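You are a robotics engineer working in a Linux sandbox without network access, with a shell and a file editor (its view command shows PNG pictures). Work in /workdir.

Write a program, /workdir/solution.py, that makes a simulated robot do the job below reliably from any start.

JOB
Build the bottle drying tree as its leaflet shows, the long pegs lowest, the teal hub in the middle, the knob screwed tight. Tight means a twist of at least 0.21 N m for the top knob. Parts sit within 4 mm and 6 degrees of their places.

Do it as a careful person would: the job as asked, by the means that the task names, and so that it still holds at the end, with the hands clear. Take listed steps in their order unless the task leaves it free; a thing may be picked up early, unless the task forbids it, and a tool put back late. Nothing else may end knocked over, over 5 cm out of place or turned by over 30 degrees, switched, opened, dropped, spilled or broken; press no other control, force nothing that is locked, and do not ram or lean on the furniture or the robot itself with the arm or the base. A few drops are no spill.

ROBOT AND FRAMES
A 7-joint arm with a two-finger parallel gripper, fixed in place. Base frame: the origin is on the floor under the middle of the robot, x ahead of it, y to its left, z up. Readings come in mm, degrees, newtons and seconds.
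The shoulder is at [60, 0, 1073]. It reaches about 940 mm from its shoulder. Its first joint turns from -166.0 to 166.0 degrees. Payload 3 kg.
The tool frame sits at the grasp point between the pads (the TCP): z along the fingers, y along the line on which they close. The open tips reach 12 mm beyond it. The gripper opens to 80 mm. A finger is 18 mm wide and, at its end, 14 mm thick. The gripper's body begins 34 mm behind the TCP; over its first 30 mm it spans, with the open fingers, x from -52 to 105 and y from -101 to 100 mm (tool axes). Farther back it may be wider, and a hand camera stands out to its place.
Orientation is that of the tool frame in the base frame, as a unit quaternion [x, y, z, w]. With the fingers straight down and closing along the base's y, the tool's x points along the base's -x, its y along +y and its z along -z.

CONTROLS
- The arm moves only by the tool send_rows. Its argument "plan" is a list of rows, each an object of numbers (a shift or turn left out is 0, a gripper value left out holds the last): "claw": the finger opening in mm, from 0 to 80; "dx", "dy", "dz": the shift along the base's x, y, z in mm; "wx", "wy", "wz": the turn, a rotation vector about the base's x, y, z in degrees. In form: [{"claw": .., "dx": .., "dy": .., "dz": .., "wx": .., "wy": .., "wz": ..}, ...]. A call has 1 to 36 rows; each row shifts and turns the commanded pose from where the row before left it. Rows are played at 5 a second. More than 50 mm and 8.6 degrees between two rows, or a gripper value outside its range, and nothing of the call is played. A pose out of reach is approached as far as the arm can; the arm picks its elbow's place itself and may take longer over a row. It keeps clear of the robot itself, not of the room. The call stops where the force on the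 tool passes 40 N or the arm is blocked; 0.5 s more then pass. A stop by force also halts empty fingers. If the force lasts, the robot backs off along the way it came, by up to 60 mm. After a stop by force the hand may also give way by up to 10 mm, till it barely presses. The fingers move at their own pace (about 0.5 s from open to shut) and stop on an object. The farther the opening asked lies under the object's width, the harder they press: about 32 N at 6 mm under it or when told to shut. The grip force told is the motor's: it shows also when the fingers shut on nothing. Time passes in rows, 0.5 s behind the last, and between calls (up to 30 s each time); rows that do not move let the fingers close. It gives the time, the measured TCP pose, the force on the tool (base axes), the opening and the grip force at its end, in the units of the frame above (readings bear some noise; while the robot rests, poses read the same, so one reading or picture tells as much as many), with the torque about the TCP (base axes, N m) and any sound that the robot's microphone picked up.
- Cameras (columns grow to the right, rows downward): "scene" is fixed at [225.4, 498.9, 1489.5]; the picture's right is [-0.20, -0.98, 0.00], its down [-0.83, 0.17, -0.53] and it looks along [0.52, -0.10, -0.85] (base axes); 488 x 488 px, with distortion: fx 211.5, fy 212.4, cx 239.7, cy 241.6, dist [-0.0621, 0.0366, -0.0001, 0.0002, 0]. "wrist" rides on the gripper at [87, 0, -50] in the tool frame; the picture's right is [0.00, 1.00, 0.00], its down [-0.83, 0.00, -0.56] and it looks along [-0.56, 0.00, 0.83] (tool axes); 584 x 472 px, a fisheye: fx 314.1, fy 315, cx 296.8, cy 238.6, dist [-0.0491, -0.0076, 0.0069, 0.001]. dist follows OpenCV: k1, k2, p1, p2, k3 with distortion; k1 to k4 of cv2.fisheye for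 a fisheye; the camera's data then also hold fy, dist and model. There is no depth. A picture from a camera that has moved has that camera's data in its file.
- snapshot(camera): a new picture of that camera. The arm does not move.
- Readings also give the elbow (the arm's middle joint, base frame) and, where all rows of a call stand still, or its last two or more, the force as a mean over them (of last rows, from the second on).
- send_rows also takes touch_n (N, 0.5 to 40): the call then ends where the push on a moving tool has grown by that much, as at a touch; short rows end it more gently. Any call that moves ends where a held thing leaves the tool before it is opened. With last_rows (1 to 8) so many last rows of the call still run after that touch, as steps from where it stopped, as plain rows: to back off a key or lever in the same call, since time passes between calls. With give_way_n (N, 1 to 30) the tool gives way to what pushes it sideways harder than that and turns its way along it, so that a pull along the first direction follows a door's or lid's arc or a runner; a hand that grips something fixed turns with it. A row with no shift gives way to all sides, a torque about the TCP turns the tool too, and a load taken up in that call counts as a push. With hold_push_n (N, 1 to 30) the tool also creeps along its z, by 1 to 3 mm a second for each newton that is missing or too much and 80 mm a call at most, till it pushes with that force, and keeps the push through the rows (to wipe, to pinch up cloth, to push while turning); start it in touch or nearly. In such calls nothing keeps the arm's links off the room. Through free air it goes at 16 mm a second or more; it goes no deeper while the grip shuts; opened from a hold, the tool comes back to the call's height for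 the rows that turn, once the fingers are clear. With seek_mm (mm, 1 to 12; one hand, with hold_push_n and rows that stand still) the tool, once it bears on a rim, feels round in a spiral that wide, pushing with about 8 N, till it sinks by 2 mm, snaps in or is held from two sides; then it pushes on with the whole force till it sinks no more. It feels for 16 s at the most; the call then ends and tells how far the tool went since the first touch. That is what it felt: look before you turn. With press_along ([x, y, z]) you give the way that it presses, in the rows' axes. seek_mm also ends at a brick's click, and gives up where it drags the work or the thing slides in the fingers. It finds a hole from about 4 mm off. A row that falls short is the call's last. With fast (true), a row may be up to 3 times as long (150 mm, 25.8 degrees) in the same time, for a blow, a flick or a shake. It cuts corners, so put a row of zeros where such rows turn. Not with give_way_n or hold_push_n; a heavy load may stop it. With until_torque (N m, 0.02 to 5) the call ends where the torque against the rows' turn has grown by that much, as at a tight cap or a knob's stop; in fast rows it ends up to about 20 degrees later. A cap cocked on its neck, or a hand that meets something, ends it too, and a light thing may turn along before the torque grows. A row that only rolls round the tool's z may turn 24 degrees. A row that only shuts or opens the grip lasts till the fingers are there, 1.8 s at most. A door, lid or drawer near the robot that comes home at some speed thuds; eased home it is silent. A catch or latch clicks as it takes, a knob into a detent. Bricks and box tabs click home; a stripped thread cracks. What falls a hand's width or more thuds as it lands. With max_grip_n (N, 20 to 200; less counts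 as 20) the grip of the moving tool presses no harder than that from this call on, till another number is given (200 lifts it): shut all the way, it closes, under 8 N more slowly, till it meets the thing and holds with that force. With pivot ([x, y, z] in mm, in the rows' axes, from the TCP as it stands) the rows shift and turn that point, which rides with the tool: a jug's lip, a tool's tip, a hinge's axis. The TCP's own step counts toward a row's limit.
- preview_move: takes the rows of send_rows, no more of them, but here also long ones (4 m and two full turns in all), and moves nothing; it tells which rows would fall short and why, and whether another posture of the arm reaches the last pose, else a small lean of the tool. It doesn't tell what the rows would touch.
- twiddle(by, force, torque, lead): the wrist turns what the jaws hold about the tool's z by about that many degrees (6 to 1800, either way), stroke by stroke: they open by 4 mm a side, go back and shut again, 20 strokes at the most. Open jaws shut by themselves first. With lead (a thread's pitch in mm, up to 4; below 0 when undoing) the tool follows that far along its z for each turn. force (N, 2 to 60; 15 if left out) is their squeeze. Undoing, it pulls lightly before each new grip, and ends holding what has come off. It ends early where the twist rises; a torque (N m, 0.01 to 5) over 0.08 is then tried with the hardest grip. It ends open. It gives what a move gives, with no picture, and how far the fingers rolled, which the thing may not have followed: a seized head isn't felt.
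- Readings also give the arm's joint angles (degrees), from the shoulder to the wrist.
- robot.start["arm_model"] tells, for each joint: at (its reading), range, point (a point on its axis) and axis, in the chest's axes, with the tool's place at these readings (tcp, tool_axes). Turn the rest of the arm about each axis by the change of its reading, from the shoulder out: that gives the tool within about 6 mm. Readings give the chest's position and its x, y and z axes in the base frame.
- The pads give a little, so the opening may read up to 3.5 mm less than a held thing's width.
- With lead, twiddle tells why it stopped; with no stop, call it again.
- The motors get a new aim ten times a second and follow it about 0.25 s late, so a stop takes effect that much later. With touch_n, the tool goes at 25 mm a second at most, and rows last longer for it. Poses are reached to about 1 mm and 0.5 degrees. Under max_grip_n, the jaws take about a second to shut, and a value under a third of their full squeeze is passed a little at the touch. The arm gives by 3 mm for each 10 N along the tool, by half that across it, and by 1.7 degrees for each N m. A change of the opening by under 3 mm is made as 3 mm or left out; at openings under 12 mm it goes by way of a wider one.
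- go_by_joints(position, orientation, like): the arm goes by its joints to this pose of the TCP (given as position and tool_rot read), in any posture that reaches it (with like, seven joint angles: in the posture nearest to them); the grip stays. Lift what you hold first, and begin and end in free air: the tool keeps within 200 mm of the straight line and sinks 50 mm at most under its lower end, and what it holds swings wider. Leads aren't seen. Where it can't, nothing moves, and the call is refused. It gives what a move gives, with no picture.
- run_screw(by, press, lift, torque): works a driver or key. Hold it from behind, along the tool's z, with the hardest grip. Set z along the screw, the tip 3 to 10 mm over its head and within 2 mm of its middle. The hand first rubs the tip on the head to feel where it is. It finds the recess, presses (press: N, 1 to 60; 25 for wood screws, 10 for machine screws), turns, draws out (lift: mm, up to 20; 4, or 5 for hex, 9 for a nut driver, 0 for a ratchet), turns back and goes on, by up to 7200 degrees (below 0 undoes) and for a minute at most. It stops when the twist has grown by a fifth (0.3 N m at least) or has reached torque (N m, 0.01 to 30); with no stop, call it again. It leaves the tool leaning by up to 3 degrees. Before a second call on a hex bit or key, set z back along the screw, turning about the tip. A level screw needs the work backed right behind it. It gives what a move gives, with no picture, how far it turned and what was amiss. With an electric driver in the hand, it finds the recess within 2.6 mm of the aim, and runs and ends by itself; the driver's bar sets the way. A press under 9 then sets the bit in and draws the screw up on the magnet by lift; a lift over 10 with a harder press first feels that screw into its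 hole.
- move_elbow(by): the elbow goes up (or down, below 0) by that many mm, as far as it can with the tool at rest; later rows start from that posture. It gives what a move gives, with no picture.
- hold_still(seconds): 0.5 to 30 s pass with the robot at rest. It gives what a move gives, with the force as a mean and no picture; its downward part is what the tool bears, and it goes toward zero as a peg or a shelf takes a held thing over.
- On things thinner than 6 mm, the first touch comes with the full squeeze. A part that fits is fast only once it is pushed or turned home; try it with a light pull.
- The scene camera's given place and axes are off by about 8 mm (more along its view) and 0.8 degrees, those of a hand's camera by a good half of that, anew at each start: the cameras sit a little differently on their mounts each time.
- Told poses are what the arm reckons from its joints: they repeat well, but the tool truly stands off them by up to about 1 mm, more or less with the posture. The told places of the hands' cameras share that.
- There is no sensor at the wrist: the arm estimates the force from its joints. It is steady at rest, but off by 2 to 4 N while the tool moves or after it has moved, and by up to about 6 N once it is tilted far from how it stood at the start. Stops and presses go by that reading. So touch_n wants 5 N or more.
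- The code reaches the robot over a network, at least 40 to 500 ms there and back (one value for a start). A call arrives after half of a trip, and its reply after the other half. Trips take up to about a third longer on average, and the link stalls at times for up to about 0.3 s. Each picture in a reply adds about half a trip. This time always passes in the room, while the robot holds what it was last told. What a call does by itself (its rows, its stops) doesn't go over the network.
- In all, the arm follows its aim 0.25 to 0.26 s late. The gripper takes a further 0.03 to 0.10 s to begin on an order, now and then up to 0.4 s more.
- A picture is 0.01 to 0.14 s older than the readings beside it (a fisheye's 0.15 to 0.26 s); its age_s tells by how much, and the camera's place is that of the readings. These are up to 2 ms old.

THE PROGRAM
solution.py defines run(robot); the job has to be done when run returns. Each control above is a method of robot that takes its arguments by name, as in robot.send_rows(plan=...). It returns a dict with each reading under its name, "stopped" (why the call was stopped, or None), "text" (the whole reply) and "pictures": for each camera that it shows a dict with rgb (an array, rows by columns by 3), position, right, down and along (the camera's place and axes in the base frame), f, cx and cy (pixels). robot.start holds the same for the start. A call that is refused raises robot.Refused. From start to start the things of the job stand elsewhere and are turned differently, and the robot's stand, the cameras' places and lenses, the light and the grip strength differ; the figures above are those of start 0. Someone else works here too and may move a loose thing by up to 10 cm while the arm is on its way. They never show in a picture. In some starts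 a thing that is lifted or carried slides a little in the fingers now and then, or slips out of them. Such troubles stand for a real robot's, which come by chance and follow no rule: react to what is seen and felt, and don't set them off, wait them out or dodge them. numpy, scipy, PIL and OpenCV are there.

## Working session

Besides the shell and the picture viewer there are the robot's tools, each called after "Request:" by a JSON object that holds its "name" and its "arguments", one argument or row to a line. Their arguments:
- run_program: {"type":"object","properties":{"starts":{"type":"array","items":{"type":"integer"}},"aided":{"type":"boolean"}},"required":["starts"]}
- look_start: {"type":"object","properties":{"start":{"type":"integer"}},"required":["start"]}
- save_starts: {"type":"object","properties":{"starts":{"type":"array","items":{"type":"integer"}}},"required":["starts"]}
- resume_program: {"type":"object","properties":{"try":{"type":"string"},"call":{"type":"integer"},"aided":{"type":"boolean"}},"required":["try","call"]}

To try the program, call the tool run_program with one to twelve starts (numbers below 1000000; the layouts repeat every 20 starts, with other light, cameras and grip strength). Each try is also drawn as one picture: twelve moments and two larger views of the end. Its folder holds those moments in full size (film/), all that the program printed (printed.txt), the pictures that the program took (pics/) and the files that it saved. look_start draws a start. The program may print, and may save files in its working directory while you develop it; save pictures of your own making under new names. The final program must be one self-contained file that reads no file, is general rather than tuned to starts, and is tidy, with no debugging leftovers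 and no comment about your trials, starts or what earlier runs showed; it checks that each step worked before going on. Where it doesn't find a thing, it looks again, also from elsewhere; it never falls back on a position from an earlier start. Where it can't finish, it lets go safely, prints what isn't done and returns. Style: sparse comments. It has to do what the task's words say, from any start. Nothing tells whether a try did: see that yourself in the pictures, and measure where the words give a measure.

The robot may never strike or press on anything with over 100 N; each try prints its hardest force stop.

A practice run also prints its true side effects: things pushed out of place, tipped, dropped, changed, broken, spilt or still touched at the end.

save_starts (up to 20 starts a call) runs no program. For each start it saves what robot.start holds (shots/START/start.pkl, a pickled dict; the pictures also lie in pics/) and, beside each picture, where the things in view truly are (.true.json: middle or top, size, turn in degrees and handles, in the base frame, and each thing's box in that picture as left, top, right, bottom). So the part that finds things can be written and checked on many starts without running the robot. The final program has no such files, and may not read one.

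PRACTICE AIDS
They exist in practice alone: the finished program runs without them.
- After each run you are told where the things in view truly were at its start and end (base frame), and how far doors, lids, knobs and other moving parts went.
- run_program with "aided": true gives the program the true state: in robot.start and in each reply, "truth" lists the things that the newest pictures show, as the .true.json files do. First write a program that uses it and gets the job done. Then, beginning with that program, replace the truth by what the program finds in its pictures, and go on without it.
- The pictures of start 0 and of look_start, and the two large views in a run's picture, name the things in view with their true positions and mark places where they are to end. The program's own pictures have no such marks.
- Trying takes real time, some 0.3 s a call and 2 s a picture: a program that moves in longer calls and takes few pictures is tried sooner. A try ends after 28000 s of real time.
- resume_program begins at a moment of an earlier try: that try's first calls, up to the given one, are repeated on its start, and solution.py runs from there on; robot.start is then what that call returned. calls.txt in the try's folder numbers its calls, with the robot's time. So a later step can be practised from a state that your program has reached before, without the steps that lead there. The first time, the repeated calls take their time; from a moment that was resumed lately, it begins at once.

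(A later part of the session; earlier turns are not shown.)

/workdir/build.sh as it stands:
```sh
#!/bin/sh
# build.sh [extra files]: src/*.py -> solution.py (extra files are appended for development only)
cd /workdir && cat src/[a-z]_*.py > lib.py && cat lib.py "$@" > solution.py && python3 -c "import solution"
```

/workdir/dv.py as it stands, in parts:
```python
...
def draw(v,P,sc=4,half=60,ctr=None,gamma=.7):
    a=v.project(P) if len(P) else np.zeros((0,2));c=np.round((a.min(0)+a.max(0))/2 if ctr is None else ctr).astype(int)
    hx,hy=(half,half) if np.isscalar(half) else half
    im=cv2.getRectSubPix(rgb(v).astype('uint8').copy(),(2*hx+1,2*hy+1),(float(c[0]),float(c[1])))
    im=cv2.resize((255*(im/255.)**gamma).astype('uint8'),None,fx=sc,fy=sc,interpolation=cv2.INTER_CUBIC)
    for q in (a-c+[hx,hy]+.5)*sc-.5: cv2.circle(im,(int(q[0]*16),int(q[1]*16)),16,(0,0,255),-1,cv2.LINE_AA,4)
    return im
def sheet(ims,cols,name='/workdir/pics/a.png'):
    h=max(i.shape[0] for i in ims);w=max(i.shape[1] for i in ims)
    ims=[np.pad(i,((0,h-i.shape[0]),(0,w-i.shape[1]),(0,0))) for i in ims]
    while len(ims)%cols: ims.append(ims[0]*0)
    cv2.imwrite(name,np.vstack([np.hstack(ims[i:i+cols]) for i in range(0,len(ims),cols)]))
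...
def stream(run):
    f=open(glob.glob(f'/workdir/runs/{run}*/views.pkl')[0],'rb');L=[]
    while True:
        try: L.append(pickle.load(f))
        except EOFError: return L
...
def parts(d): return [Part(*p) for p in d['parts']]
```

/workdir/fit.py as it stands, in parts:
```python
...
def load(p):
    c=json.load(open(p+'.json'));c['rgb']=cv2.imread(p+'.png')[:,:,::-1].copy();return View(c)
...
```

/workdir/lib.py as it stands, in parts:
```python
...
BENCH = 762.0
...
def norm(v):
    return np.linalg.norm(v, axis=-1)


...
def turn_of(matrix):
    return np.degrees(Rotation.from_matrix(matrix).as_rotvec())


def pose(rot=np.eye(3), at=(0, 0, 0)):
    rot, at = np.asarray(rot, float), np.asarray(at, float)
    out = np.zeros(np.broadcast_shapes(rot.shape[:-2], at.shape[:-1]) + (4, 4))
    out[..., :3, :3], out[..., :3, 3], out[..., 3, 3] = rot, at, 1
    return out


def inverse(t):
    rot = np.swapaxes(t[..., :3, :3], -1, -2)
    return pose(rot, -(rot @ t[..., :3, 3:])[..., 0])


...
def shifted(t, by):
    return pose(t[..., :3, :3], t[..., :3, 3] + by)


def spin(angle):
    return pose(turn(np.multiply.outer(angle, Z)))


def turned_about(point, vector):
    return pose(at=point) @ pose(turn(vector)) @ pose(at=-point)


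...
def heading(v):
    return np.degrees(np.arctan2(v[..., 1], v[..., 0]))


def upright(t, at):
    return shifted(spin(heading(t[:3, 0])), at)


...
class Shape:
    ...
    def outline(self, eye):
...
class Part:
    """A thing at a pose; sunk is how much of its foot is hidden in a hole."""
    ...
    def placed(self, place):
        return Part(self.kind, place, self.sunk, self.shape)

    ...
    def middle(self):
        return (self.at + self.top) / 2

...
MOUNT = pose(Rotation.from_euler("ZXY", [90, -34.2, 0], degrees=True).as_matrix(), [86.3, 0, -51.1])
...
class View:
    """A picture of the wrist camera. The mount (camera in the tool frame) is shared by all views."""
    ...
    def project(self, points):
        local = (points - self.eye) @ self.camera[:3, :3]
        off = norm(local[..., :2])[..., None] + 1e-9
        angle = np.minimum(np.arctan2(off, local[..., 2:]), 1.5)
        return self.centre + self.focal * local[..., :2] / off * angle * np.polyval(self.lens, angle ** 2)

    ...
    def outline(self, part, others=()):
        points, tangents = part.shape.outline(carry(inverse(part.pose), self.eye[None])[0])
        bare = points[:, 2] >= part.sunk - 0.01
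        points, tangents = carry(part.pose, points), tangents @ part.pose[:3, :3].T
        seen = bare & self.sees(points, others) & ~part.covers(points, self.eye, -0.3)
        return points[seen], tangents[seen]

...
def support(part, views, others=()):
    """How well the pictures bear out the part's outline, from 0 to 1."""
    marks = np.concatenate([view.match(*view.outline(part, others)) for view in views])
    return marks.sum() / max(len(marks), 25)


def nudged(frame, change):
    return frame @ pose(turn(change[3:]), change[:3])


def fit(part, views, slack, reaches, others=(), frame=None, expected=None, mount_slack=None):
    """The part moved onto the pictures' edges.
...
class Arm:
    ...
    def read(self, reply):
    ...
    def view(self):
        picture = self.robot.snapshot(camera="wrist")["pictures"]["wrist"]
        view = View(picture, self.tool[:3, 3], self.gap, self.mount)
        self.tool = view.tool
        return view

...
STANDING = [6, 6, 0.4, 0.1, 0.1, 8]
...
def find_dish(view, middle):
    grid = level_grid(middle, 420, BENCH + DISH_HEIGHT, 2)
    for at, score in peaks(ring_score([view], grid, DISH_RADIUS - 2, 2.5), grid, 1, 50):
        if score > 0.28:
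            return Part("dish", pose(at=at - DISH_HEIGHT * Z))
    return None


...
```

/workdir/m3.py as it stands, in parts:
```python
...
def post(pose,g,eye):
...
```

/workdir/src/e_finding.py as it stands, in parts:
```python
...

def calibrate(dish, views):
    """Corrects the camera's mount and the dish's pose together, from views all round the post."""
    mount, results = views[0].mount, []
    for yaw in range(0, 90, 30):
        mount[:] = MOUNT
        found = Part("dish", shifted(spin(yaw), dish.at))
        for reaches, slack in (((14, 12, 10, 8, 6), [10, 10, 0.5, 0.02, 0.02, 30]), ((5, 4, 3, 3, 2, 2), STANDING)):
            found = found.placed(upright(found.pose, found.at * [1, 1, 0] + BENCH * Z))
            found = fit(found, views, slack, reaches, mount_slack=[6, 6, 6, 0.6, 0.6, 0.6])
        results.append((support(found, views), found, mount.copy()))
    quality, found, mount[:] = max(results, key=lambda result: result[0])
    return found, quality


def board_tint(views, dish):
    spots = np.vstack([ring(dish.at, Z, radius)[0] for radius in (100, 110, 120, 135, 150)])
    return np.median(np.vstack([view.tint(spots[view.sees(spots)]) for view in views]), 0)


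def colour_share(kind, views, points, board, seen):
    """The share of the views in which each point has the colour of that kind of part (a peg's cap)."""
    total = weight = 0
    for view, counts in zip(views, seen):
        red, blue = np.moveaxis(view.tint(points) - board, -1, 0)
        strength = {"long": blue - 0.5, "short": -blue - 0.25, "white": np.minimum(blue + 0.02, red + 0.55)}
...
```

View /workdir/pics/a.png

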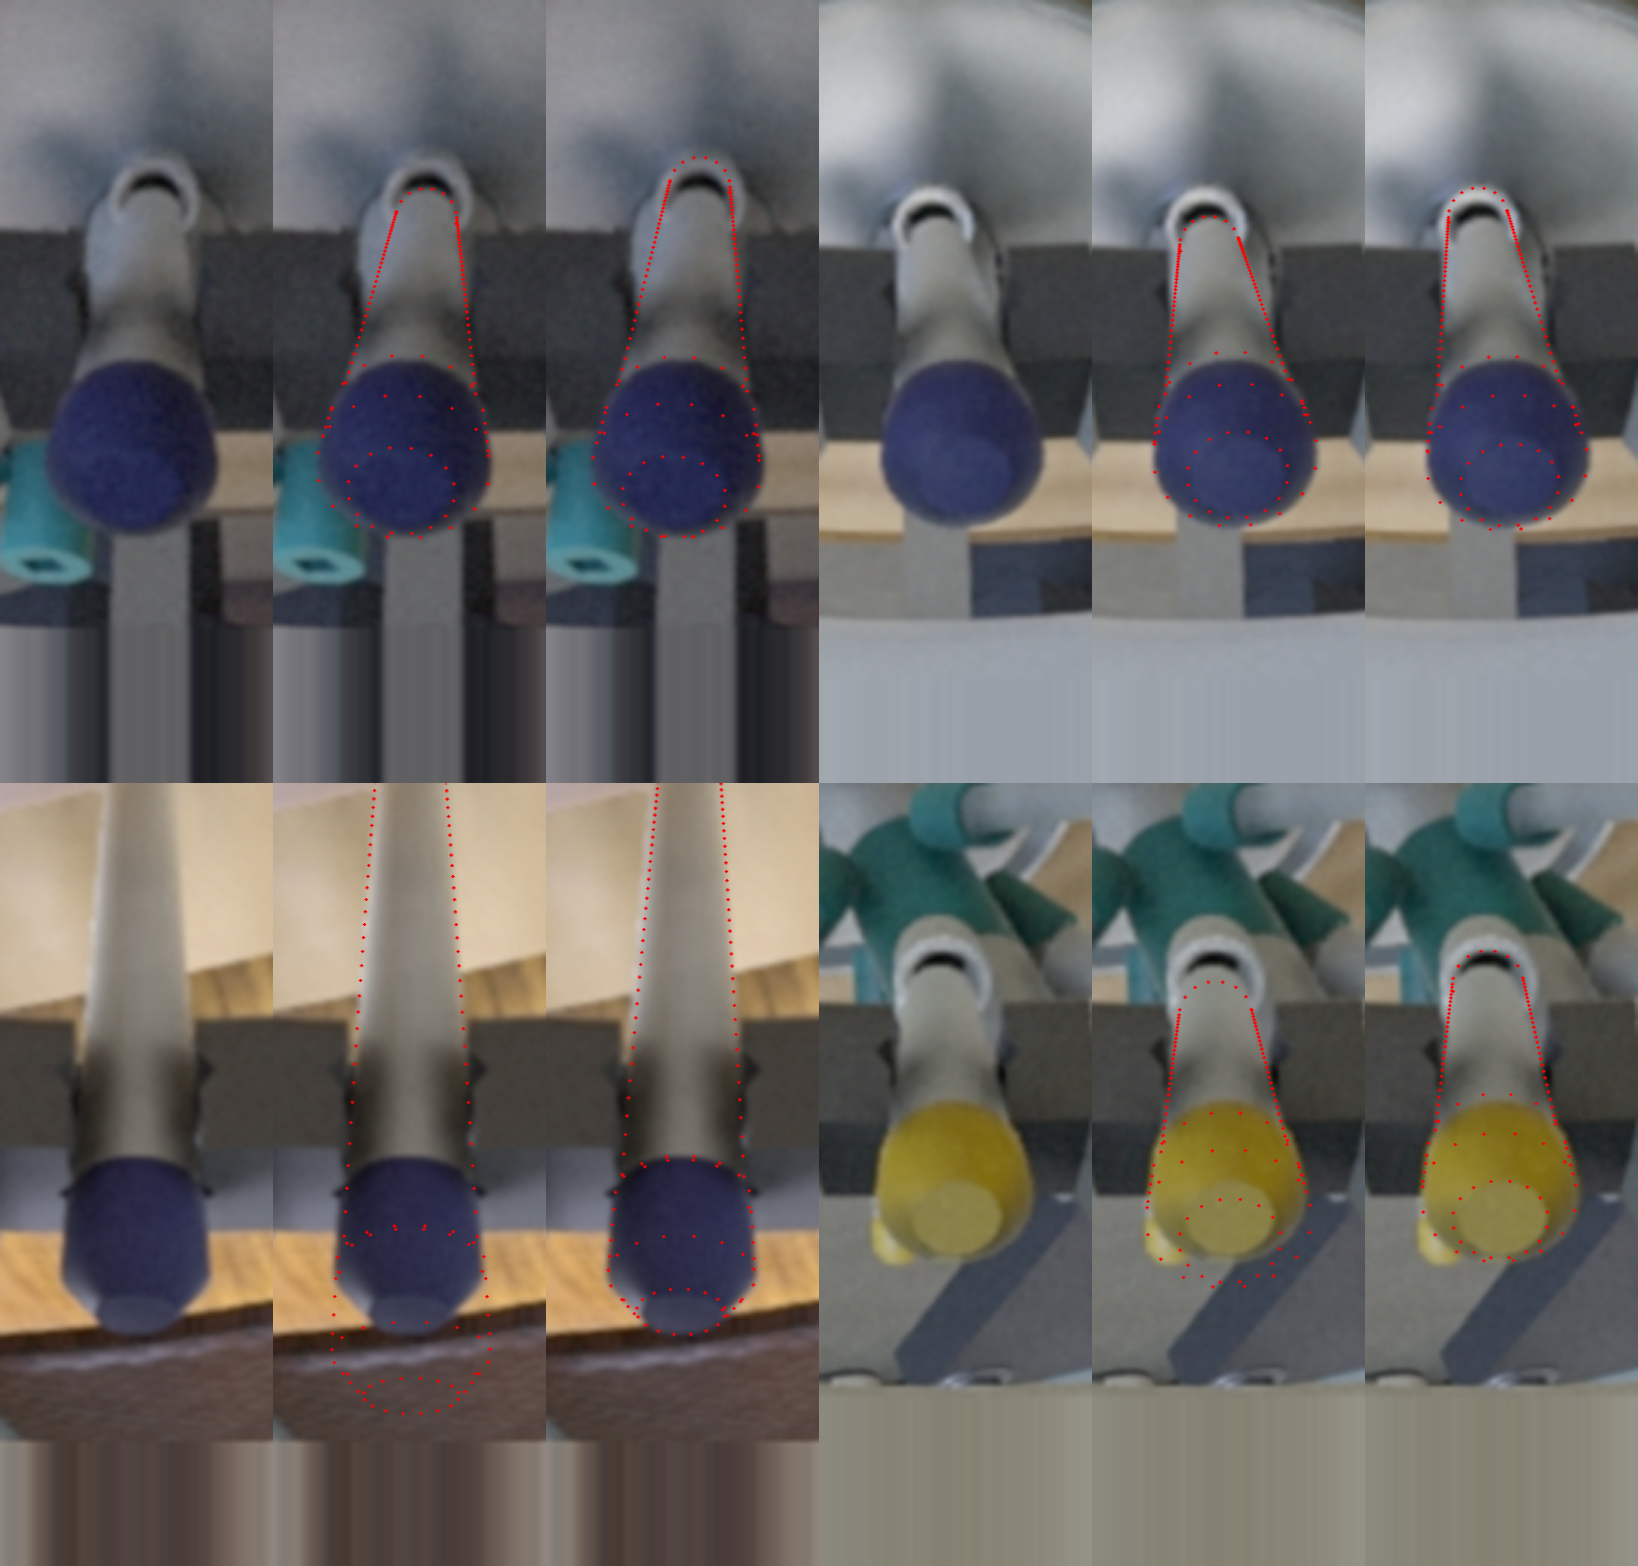

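```bash
cd /workdir && cat > t32.py <<'E'
from dv import *
def truemount(L):
    # fit the mount on standing loose parts at their true places
    M=L[8]['mount'].copy();items=[]
    for d in L[6:]:
        if d['truth'] is None: continue
        P=[p for p in parts(d)[1:] if not p.fallen]
        v=None
        for p in P:
            T=[t for t in d['truth'] if norm(np.array(t['centre'])-p.middle)<9]
            if T and norm(p.top-d['tcp'])<130:
                v=v or View(d['pic'],d['tcp'],d['gap'],M);items.append((v,p,np.array(T[0]['centre'])-p.middle))
    return items
for s in sys.argv[1:]:
    L=stream(s);M=MOUNT.copy();views=[View(d['pic'],d['tcp'],d['gap'],M) for d in L[1:6]]
    dish=parts(L[5])[0];e=inverse(MOUNT)@L[7]['mount'];print(s,'used',e[:3,3],turn_of(e[:3,:3]),dish.at)
    for yaw in range(0,90,15):
        M[:]=MOUNT;found=Part('dish',shifted(spin(yaw),dish.at))
        for reaches,slack in (((14,12,10,8,6),[10,10,.5,.02,.02,30]),((5,4,3,3,2,2),STANDING),((3,3,2,2,2,2),STANDING),((3,3,2,2,2,2),STANDING)):
            found=found.placed(upright(found.pose,found.at*[1,1,0]+BENCH*Z));found=fit(found,views,slack,reaches,mount_slack=[6,6,6,.6,.6,.6])
            e=inverse(MOUNT)@M
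            if reaches[0]<14: print(yaw,'%.3f'%support(found,views),found.at,'%.1f'%heading(found.pose[:3,0]),e[:3,3],turn_of(e[:3,:3]),[round(support(found,[v]),2) for v in views])
    M[:]=L[7]['mount'];dish=parts(L[7])[0]
    sheet([draw(v,v.outline(dish)[0],2,(160,160),v.project(dish.middle[None])[0]) for v in views],3)
E
python3 t32.py 019_start83 | sed 's/np.float64//g'
```

```text
019_start83 used [3.36 0.51 4.42] [0.43 0.03 0.94] [455.47 393.68 762.  ]
0 0.696 [456.47 399.34 762.15] -43.8 [3.31 0.57 4.43] [0.44 0.04 0.93] [(0.73), (0.58), (0.72), (0.7), (0.75)]
0 0.697 [456.47 399.35 762.14] -43.8 [3.35 0.38 4.43] [0.41 0.03 0.93] [(0.73), (0.58), (0.72), (0.7), (0.75)]
0 0.697 [456.47 399.34 762.15] -43.8 [3.36 0.45 4.42] [0.42 0.03 0.94] [(0.73), (0.58), (0.72), (0.7), (0.75)]
15 0.688 [456.53 399.31 762.08] 43.6 [3.23 0.57 4.61] [0.45 0.1  0.73] [(0.72), (0.56), (0.72), (0.69), (0.75)]
15 0.690 [456.53 399.31 762.07] 43.7 [3.12 0.2  4.64] [0.39 0.12 0.74] [(0.72), (0.56), (0.72), (0.69), (0.75)]
15 0.690 [456.52 399.3  762.07] 43.7 [3.12 0.26 4.65] [0.4  0.12 0.73] [(0.72), (0.56), (0.72), (0.69), (0.75)]
30 0.689 [456.53 399.31 762.07] 43.7 [3.02 0.39 4.63] [0.42 0.14 0.73] [(0.72), (0.56), (0.72), (0.69), (0.75)]
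30 0.690 [456.52 399.31 762.06] 43.8 [3.13 0.24 4.64] [0.39 0.12 0.72] [(0.72), (0.56), (0.72), (0.69), (0.75)]
30 0.690 [456.53 399.31 762.09] 43.7 [3.18 0.21 4.65] [0.39 0.11 0.72] [(0.72), (0.56), (0.72), (0.69), (0.75)]
45 0.704 [456.43 399.34 762.16] 46.2 [ 3.55 -2.14  4.72] [-0.03  0.03  0.73] [(0.75), (0.59), (0.72), (0.69), (0.77)]
45 0.741 [456.42 399.37 761.96] 46.0 [ 3.61 -4.09  4.9 ] [-0.37  0.03  0.69] [(0.75), (0.62), (0.79), (0.76), (0.78)]
45 0.782 [456.51 399.3  762.15] 43.9 [ 3.18 -6.2   5.27] [-0.75  0.13  0.67] [(0.79), (0.7), (0.79), (0.83), (0.8)]
60 0.698 [456.47 399.35 762.17] 46.2 [3.36 0.51 4.42] [0.43 0.03 0.94] [(0.74), (0.59), (0.72), (0.7), (0.75)]
60 0.698 [456.48 399.34 762.17] 46.2 [3.34 0.56 4.41] [0.43 0.03 0.97] [(0.74), (0.59), (0.72), (0.7), (0.75)]
60 0.698 [456.48 399.34 762.17] 46.2 [3.37 0.59 4.41] [0.44 0.02 0.97] [(0.74), (0.59), (0.72), (0.7), (0.75)]
75 0.697 [456.46 399.34 762.19] 46.2 [3.39 0.84 4.39] [0.49 0.02 0.93] [(0.74), (0.59), (0.71), (0.7), (0.75)]
75 0.698 [456.48 399.33 762.18] 46.2 [3.36 0.53 4.42] [0.43 0.02 0.96] [(0.74), (0.59), (0.72), (0.7), (0.75)]
75 0.698 [456.48 399.33 762.15] 46.2 [3.37 0.42 4.43] [0.41 0.02 0.95] [(0.74), (0.59), (0.72), (0.7), (0.75)]
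```

View /workdir/pics/a.png

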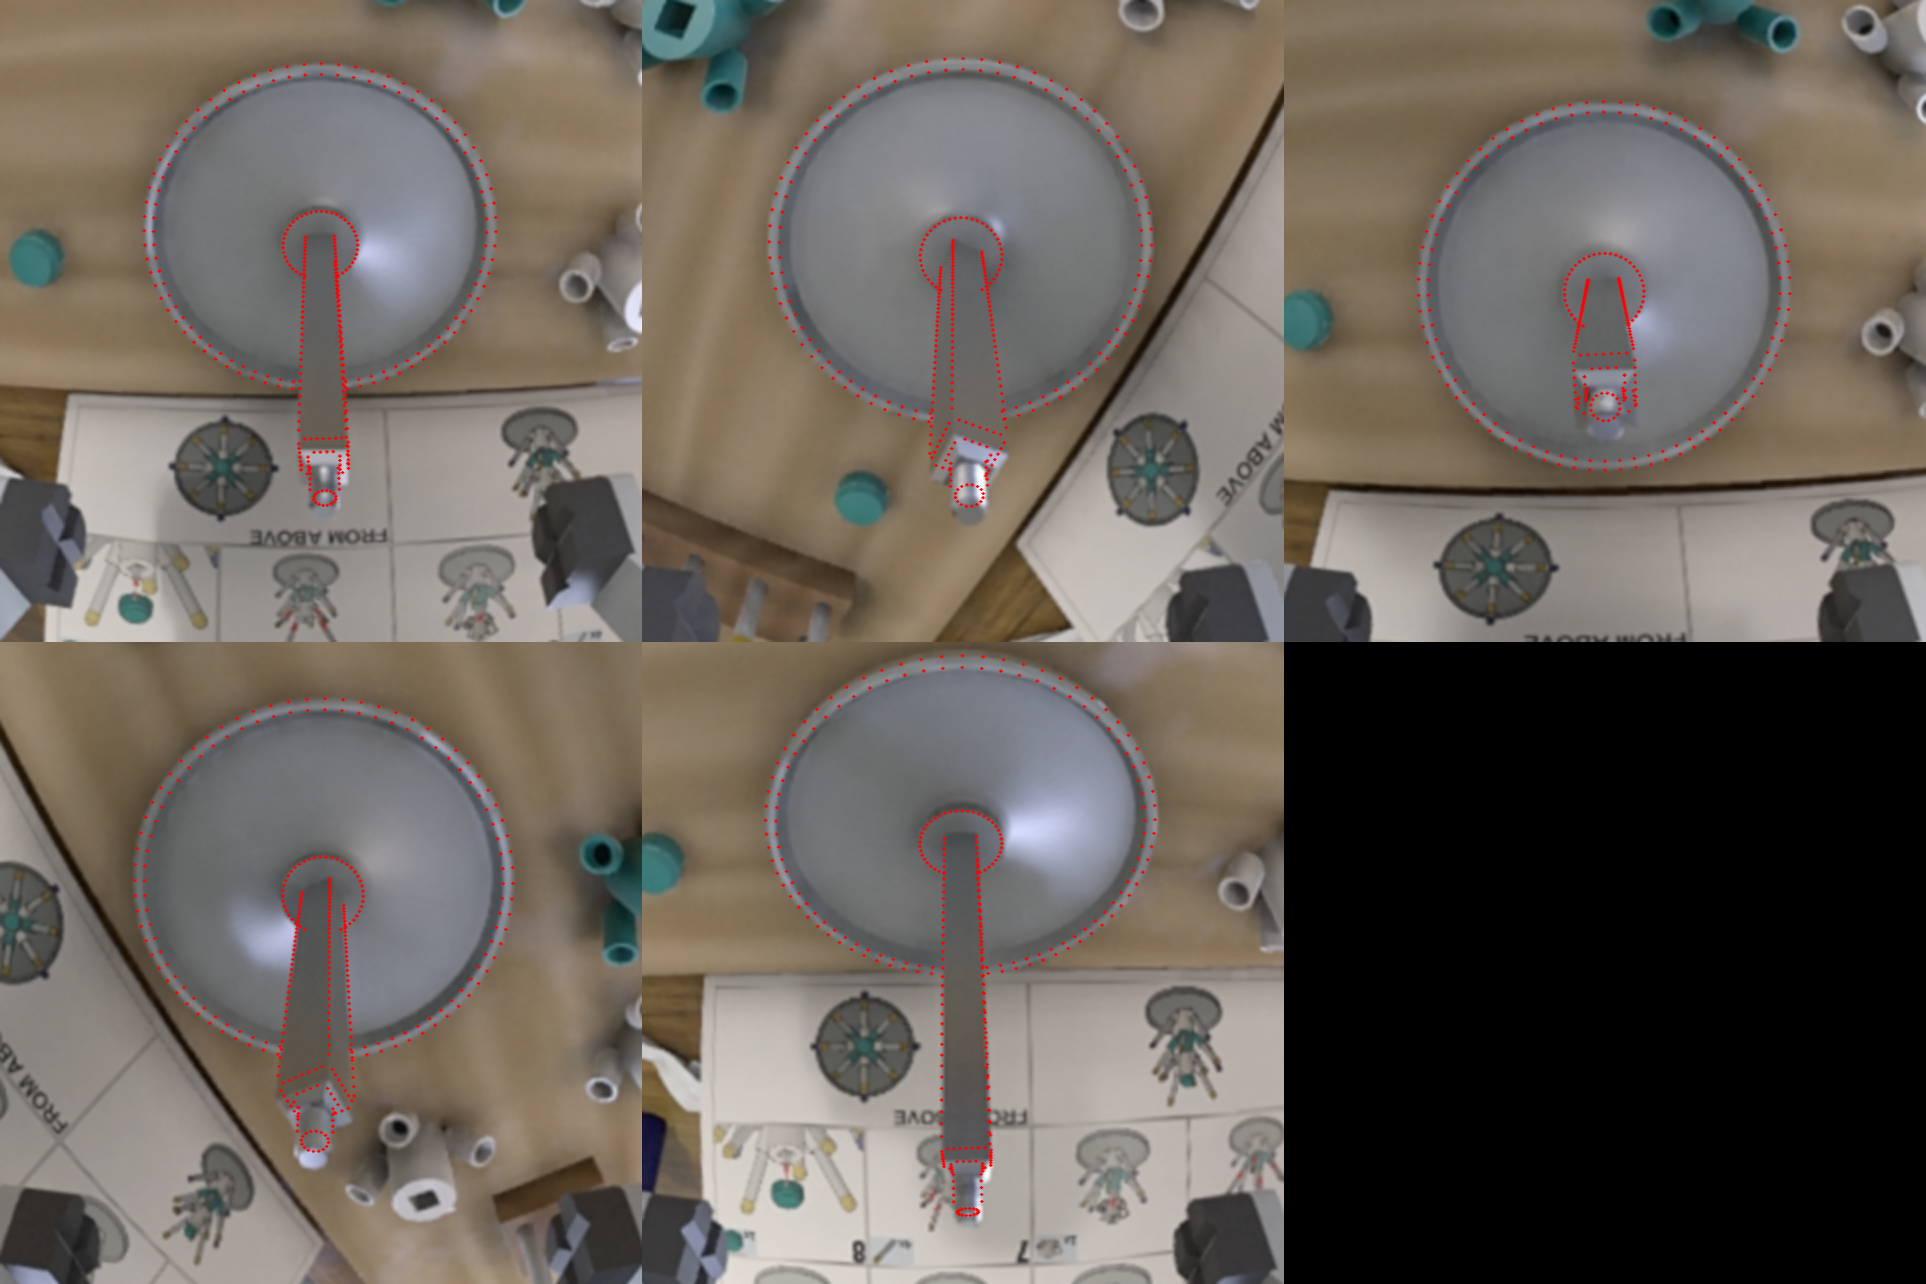

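```bash
cd /workdir && python3 - <<'E'
p='src/e_finding.py';s=open(p).read()
old=s[s.index('def calibrate('):s.index('def board_tint')]
new='''def calibrate(dish, views):
    """Corrects the camera's mount and the dish's pose together, from views all round the post."""
    mount = views[0].mount

    def refined(start, place, slack, reaches):
        mount[:] = start
        found = dish.placed(upright(place, place[:3, 3] * [1, 1, 0] + BENCH * Z))
        found = fit(found, views, slack, reaches, mount_slack=[6, 6, 6, 0.6, 0.6, 0.6])
        return support(found, views), found, mount.copy()

    def best(starts, slack=STANDING, reaches=(5, 4, 3, 3, 2, 2)):
        return max((refined(*start, slack, reaches) for start in starts), key=lambda result: result[0])

    _, dish, start = best([(MOUNT, shifted(spin(yaw), dish.at)) for yaw in range(0, 90, 15)],
                          [10, 10, 0.5, 0.02, 0.02, 30], (14, 12, 10, 8, 6, 4))
    # A swing of the camera round the dish hardly shows on the rim, so several are tried.
    pivot = np.mean([norm(view.eye - dish.at) for view in views]) * Z
    for axis, angles in ((X, np.arange(-2, 2.1, 0.4)), (Y, (-0.8, -0.4, 0, 0.4, 0.8)), (X, (-0.3, 0, 0.3))):
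        quality, dish, start = best([(start @ turned_about(pivot, angle * axis), dish.pose) for angle in angles])
    mount[:] = start
    return dish, quality


'''
s=s.replace(old,new)
open(p,'w').write(s)
E
./build.sh
cat > t33.py <<'E'
from dv import *
for s in sys.argv[1:]:
    f=open(glob.glob(f'/workdir/runs/{s}*/views.pkl')[0],'rb');L=[pickle.load(f) for _ in range(8)]
    M=L[7]['mount'].copy();views=[View(d['pic'],d['tcp'],d['gap'],M) for d in L[1:6]]
    e=inverse(MOUNT)@M;q0=support(parts(L[7])[0],views);t0=time.time()
    d,q=calibrate(parts(L[5])[0],views);g=inverse(MOUNT)@M
    print(s,'%.3f -> %.3f'%(q0,q),e[:3,3],'->',g[:3,3],turn_of(g[:3,:3]),d.at,'%.1f'%(heading(d.pose[:3,0])%90),'t%.0f'%(time.time()-t0),flush=True)
E
(python3 t33.py $(for s in $(seq 60 71); do echo 018_start$s; done) > /tmp/o1 2>&1 & python3 t33.py $(for s in $(seq 72 83); do echo 019_start$s; done) > /tmp/o2 2>&1; wait); cat /tmp/o1 /tmp/o2
```

```text
018_start60 0.774 -> 0.774 [ 2.87  2.02 -0.16] -> [ 2.88  2.   -0.17] [ 0.23 -0.02  0.19] [562.26 505.8  762.16] 45.9 t2
018_start61 0.778 -> 0.778 [ 0.72 -4.76  5.47] -> [ 0.72 -4.74  5.47] [-0.27  0.05  0.48] [419.82 575.69 761.3 ] 44.7 t2
018_start62 0.684 -> 0.684 [-3.58 -0.43  8.24] -> [-3.58 -0.41  8.23] [-0.32 -0.02 -0.04] [420.44 506.2  762.47] 44.6 t2
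018_start63 0.768 -> 0.768 [-1.92  2.82 12.28] -> [-1.93  2.81 12.28] [ 0.13  0.06 -0.29] [456.5  400.14 762.32] 45.6 t2
018_start64 0.790 -> 0.790 [-1.5   3.09  9.12] -> [-1.5   3.08  9.11] [-0.04 -0.52  0.12] [491.55 434.66 762.12] 45.6 t2
018_start65 0.759 -> 0.759 [ 1.21 -3.2   2.1 ] -> [ 1.21 -3.19  2.1 ] [-0.21 -0.63  0.56] [349.86 505.78 762.28] 44.4 t2
018_start66 0.758 -> 0.758 [ 0.95 -4.57 -9.88] -> [ 0.94 -4.59 -9.89] [-0.38  0.18 -0.31] [456.27 611.92 762.06] 44.4 t2
018_start67 0.785 -> 0.785 [ 0.05 -8.3   2.05] -> [ 0.05 -8.28  2.04] [-0.28  0.03  0.02] [349.97 434.27 761.76] 44.5 t2
018_start68 0.789 -> 0.789 [-2.41 -7.1   3.14] -> [-2.41 -7.08  3.13] [-0.14 -0.49  0.15] [526.75 470.23 762.04] 45.8 t2
018_start69 0.700 -> 0.700 [ 0.05 -3.98  3.1 ] -> [ 0.07 -3.99  3.09] [ 0.18 -0.22 -0.12] [421.53 434.23 762.1 ] 45.6 t2
018_start70 0.763 -> 0.763 [ 1.97 -0.47  5.72] -> [ 1.97 -0.47  5.72] [-0.34 -0.08  0.31] [561.93 435.06 762.34] 44.5 t2
018_start71 0.793 -> 0.793 [3.85 3.37 5.77] -> [3.85 3.36 5.77] [-0.25  0.17 -0.63] [596.27 471.7  761.89] 45.3 t2
019_start72 0.765 -> 0.766 [ 0.5  -6.1  -1.88] -> [ 0.51 -6.13 -1.89] [-0.47 -0.35  0.01] [491.3  506.72 761.87] 45.6 t2
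019_start73 0.751 -> 0.751 [ 0.91 -1.3  -1.73] -> [ 0.91 -1.31 -1.74] [-0.06 -0.04  0.31] [421.93 505.38 762.49] 44.2 t2
019_start74 0.736 -> 0.735 [1.35 3.12 5.57] -> [1.36 3.14 5.57] [-0.24  0.35  0.52] [420.75 434.69 762.09] 45.1 t2
019_start75 0.752 -> 0.752 [ 2.05 -0.67 -4.  ] -> [ 2.07 -0.67 -4.01] [-0.21  0.35 -0.38] [491.53 575.65 761.62] 44.8 t2
019_start76 0.749 -> 0.749 [-1.86 -2.63 -2.29] -> [-1.87 -2.6  -2.29] [-0.14  0.41  0.08] [490.27 506.59 761.96] 46.3 t2
019_start77 0.719 -> 0.719 [-2.51 -1.48  1.73] -> [-2.52 -1.48  1.73] [-0.36  0.78 -0.09] [527.62 470.35 762.2 ] 45.1 t2
019_start78 0.764 -> 0.763 [-2.36  1.71 -6.67] -> [-2.36  1.69 -6.68] [ 0.01 -0.05  0.31] [455.93 541.36 762.1 ] 45.0 t2
019_start79 0.778 -> 0.779 [ 0.6  -3.21 -1.09] -> [ 0.61 -3.23 -1.1 ] [-0.17 -0.27 -0.09] [385.48 399.83 762.25] 45.6 t2
019_start80 0.721 -> 0.719 [ 2.59 -1.3   1.94] -> [ 2.58 -1.31  1.92] [-0.08  0.04 -0.06] [561.82 505.47 761.27] 45.6 t2
019_start81 0.751 -> 0.751 [-3.02  1.31 -4.62] -> [-3.01  1.34 -4.61] [-0.2  -0.33  0.49] [420.52 576.08 762.48] 44.7 t2
019_start82 0.785 -> 0.785 [-3.21  0.82  2.98] -> [-3.21  0.83  2.98] [-0.74  0.34 -0.19] [420.39 506.19 762.22] 45.1 t2
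019_start83 0.698 -> 0.782 [3.36 0.51 4.42] -> [ 3.16 -6.24  5.26] [-0.76  0.13  0.65] [456.51 399.3  762.17] 43.9 t2
```

```bash
cd /workdir && cat > t34.py <<'E'
from dv import *
import lib
rng=np.random.default_rng(0);M0=MOUNT.copy()
for s in sys.argv[1:]:
    lib.MOUNT=M0
    f=open(glob.glob(f'/workdir/runs/{s}*/views.pkl')[0],'rb');L=[pickle.load(f) for _ in range(8)]
    M=M0.copy();views=[View(d['pic'],d['tcp'],d['gap'],M) for d in L[1:6]];v0=View(L[0]['pic'],L[0]['tcp'],L[0]['gap'],M)
    d,q=calibrate(parts(L[5])[0],views);T=M.copy();o=[]
    for k in range(8):
        n=rng.normal(0,1,6)*[7,7,7,.7,.7,.7];lib.MOUNT=nudged(T,n);M[:]=lib.MOUNT
        d0=find_dish(v0,d.at);d2,q2=calibrate(d0,views);e=norm((inverse(T)@M)[:3,3]);o.append('%.1f'%e if e<1 else 'BAD(%.1f %.2f/%.2f %s)'%(e,q2,q,n.round(1)))
    print(s,' '.join(o),flush=True)
E
(python3 t34.py $(for s in $(seq 60 71); do echo 018_start$s; done) > /tmp/o1 2>&1 & python3 t34.py $(for s in $(seq 72 83); do echo 019_start$s; done) > /tmp/o2 2>&1; wait); cat /tmp/o1 /tmp/o2
```

```text
018_start60 0.0 0.0 0.0 0.0 0.0 0.0 BAD(5.4 0.65/0.77 [-4.6 -0.9  5.5  1.  -0.9  1.1]) 0.0
018_start61 BAD(16.6 0.51/0.78 [12.6  9.2  2.5 -0.8 -0.   0.5]) 0.0 0.0 BAD(16.7 0.51/0.78 [11.1  9.2  4.4 -1.5  0.   0.5]) 0.0 BAD(13.1 0.54/0.78 [ 0.3 14.   1.3 -0.4 -0.3 -0.8]) 0.0 BAD(14.1 0.53/0.78 [-2.  11.  -3.  -0.5  0.2  0.7])
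018_start62 0.0 0.0 0.0 BAD(6.4 0.56/0.68 [ 4.9 -5.3  9.9  0.5  0.6  0.8]) BAD(4.8 0.53/0.68 [ 5.5  5.9  0.5 -1.  -0.1 -0.5]) 0.0 0.0 BAD(3.9 0.56/0.68 [-16.6   8.6   2.4   0.3   0.3   0.3])
018_start63 0.0 0.0 0.0 0.0 BAD(6.2 0.61/0.77 [11.5  6.4  7.5  0.   0.6  0.3]) 0.0 0.0 BAD(7.4 0.60/0.77 [-3.3  9.7  2.5 -0.3 -1.4 -0.9])
018_start64 0.0 0.0 0.0 BAD(7.7 0.60/0.79 [ 1.  16.2 -5.5  0.4 -0.1  0.4]) BAD(10.6 0.47/0.79 [-0.1 -3.9 -6.1  2.1 -0.1 -1.4]) 0.0 0.0 BAD(12.9 0.58/0.79 [ -8.8  -8.3 -12.4  -0.7  -2.2  -0.8])
018_start65 0.0 BAD(12.7 0.51/0.76 [-2.7 17.9 -2.3 -0.9  0.1 -0. ]) 0.0 BAD(3.5 0.65/0.76 [-5.8 16.4 -4.9 -0.3 -0.7 -0.2]) 0.0 0.1 0.0 0.0
018_start66 0.0 0.0 BAD(23.3 0.45/0.76 [ 8.4  4.5  3.9 -2.6  0.2 -0. ]) 0.0 BAD(2.6 0.64/0.76 [ 8.6 -7.7  7.2  0.1 -0.6 -0.2]) 0.1 0.1 BAD(2.9 0.64/0.76 [  2.1 -10.6   4.5  -0.2   0.3  -0.2])
018_start67 0.0 0.0 0.1 0.0 BAD(9.5 0.61/0.78 [-9.6 14.   6.6 -0.3 -0.6 -0.7]) 0.0 0.0 0.1
018_start68 0.0 0.0 0.0 BAD(4.5 0.64/0.79 [-10.1  14.8  -9.4   0.6  -0.8   0.8]) 0.0 0.0 0.0 0.0
018_start69 0.0 0.0 0.1 0.0 0.0 0.2 0.0 0.1
018_start70 BAD(6.6 0.58/0.76 [ 3.8 12.3 -3.4  0.1 -0.5 -0.8]) 0.0 0.0 BAD(7.9 0.58/0.76 [-9.4  2.5  9.1  0.3 -1.2 -0.5]) 0.0 0.0 BAD(10.2 0.57/0.76 [ 13.5  13.2 -12.   -0.1   0.2  -0.5]) BAD(28.2 0.38/0.76 [-5.2 -1.7  5.2 -0.4  1.3  0.2])
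018_start71 0.0 0.0 0.0 0.0 0.0 0.0 0.0 0.0
019_start72 0.0 0.0 0.0 0.0 0.0 0.0 0.0 BAD(4.6 0.61/0.77 [ 9.4  5.5  1.9 -0.2  1.   1.4])
019_start73 BAD(13.9 0.53/0.75 [12.6  9.2  2.5 -0.8 -0.   0.5]) 0.0 0.0 BAD(13.3 0.51/0.75 [11.1  9.2  4.4 -1.5  0.   0.5]) 0.0 BAD(13.5 0.51/0.75 [ 0.3 14.   1.3 -0.4 -0.3 -0.8]) 0.0 0.0
019_start74 0.0 0.0 0.0 BAD(14.1 0.49/0.74 [ 4.9 -5.3  9.9  0.5  0.6  0.8]) 0.0 0.0 0.0 0.0
019_start75 0.0 0.0 0.0 0.0 0.0 0.0 0.0 BAD(7.1 0.57/0.75 [-3.3  9.7  2.5 -0.3 -1.4 -0.9])
019_start76 0.0 0.0 0.0 BAD(4.9 0.60/0.75 [ 1.  16.2 -5.5  0.4 -0.1  0.4]) BAD(8.5 0.42/0.75 [-0.1 -3.9 -6.1  2.1 -0.1 -1.4]) 0.0 0.0 BAD(13.2 0.55/0.75 [ -8.8  -8.3 -12.4  -0.7  -2.2  -0.8])
019_start77 BAD(6.1 0.57/0.72 [ 9.1 -2.4  6.  -0.3  1.2  0.1]) BAD(21.0 0.45/0.72 [-2.7 17.9 -2.3 -0.9  0.1 -0. ]) 0.0 BAD(19.0 0.47/0.72 [-5.8 16.4 -4.9 -0.3 -0.7 -0.2]) 0.0 BAD(11.2 0.51/0.72 [19.3  7.3 -5.5 -0.9 -0.7 -0. ]) BAD(6.1 0.57/0.72 [ 0.2 -5.2 -9.   1.   0.3 -0.3]) 0.0
019_start78 0.0 0.0 BAD(19.8 0.48/0.76 [ 8.4  4.5  3.9 -2.6  0.2 -0. ]) 0.0 0.0 0.0 0.0 0.0
019_start79 0.0 0.0 0.0 0.0 BAD(12.4 0.57/0.78 [-9.6 14.   6.6 -0.3 -0.6 -0.7]) 0.0 0.0 0.0
019_start80 0.1 0.0 BAD(16.0 0.47/0.72 [11.2 -7.7  2.5  0.3 -0.3  0.4]) BAD(4.9 0.59/0.72 [-10.1  14.8  -9.4   0.6  -0.8   0.8]) 0.0 0.0 0.0 0.0
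019_start81 0.0 BAD(7.1 0.47/0.75 [-0.4 -3.8  5.2  0.7  0.5  1.4]) 0.0 0.0 0.0 0.0 0.0 BAD(10.3 0.52/0.75 [ 1.1  9.8 -2.8 -0.2 -2.7  0.3])
019_start82 BAD(4.4 0.64/0.79 [ 3.8 12.3 -3.4  0.1 -0.5 -0.8]) 0.0 0.0 0.0 0.0 0.0 0.0 0.0
019_start83 0.0 0.0 0.0 0.0 0.0 0.0 0.0 0.0
```

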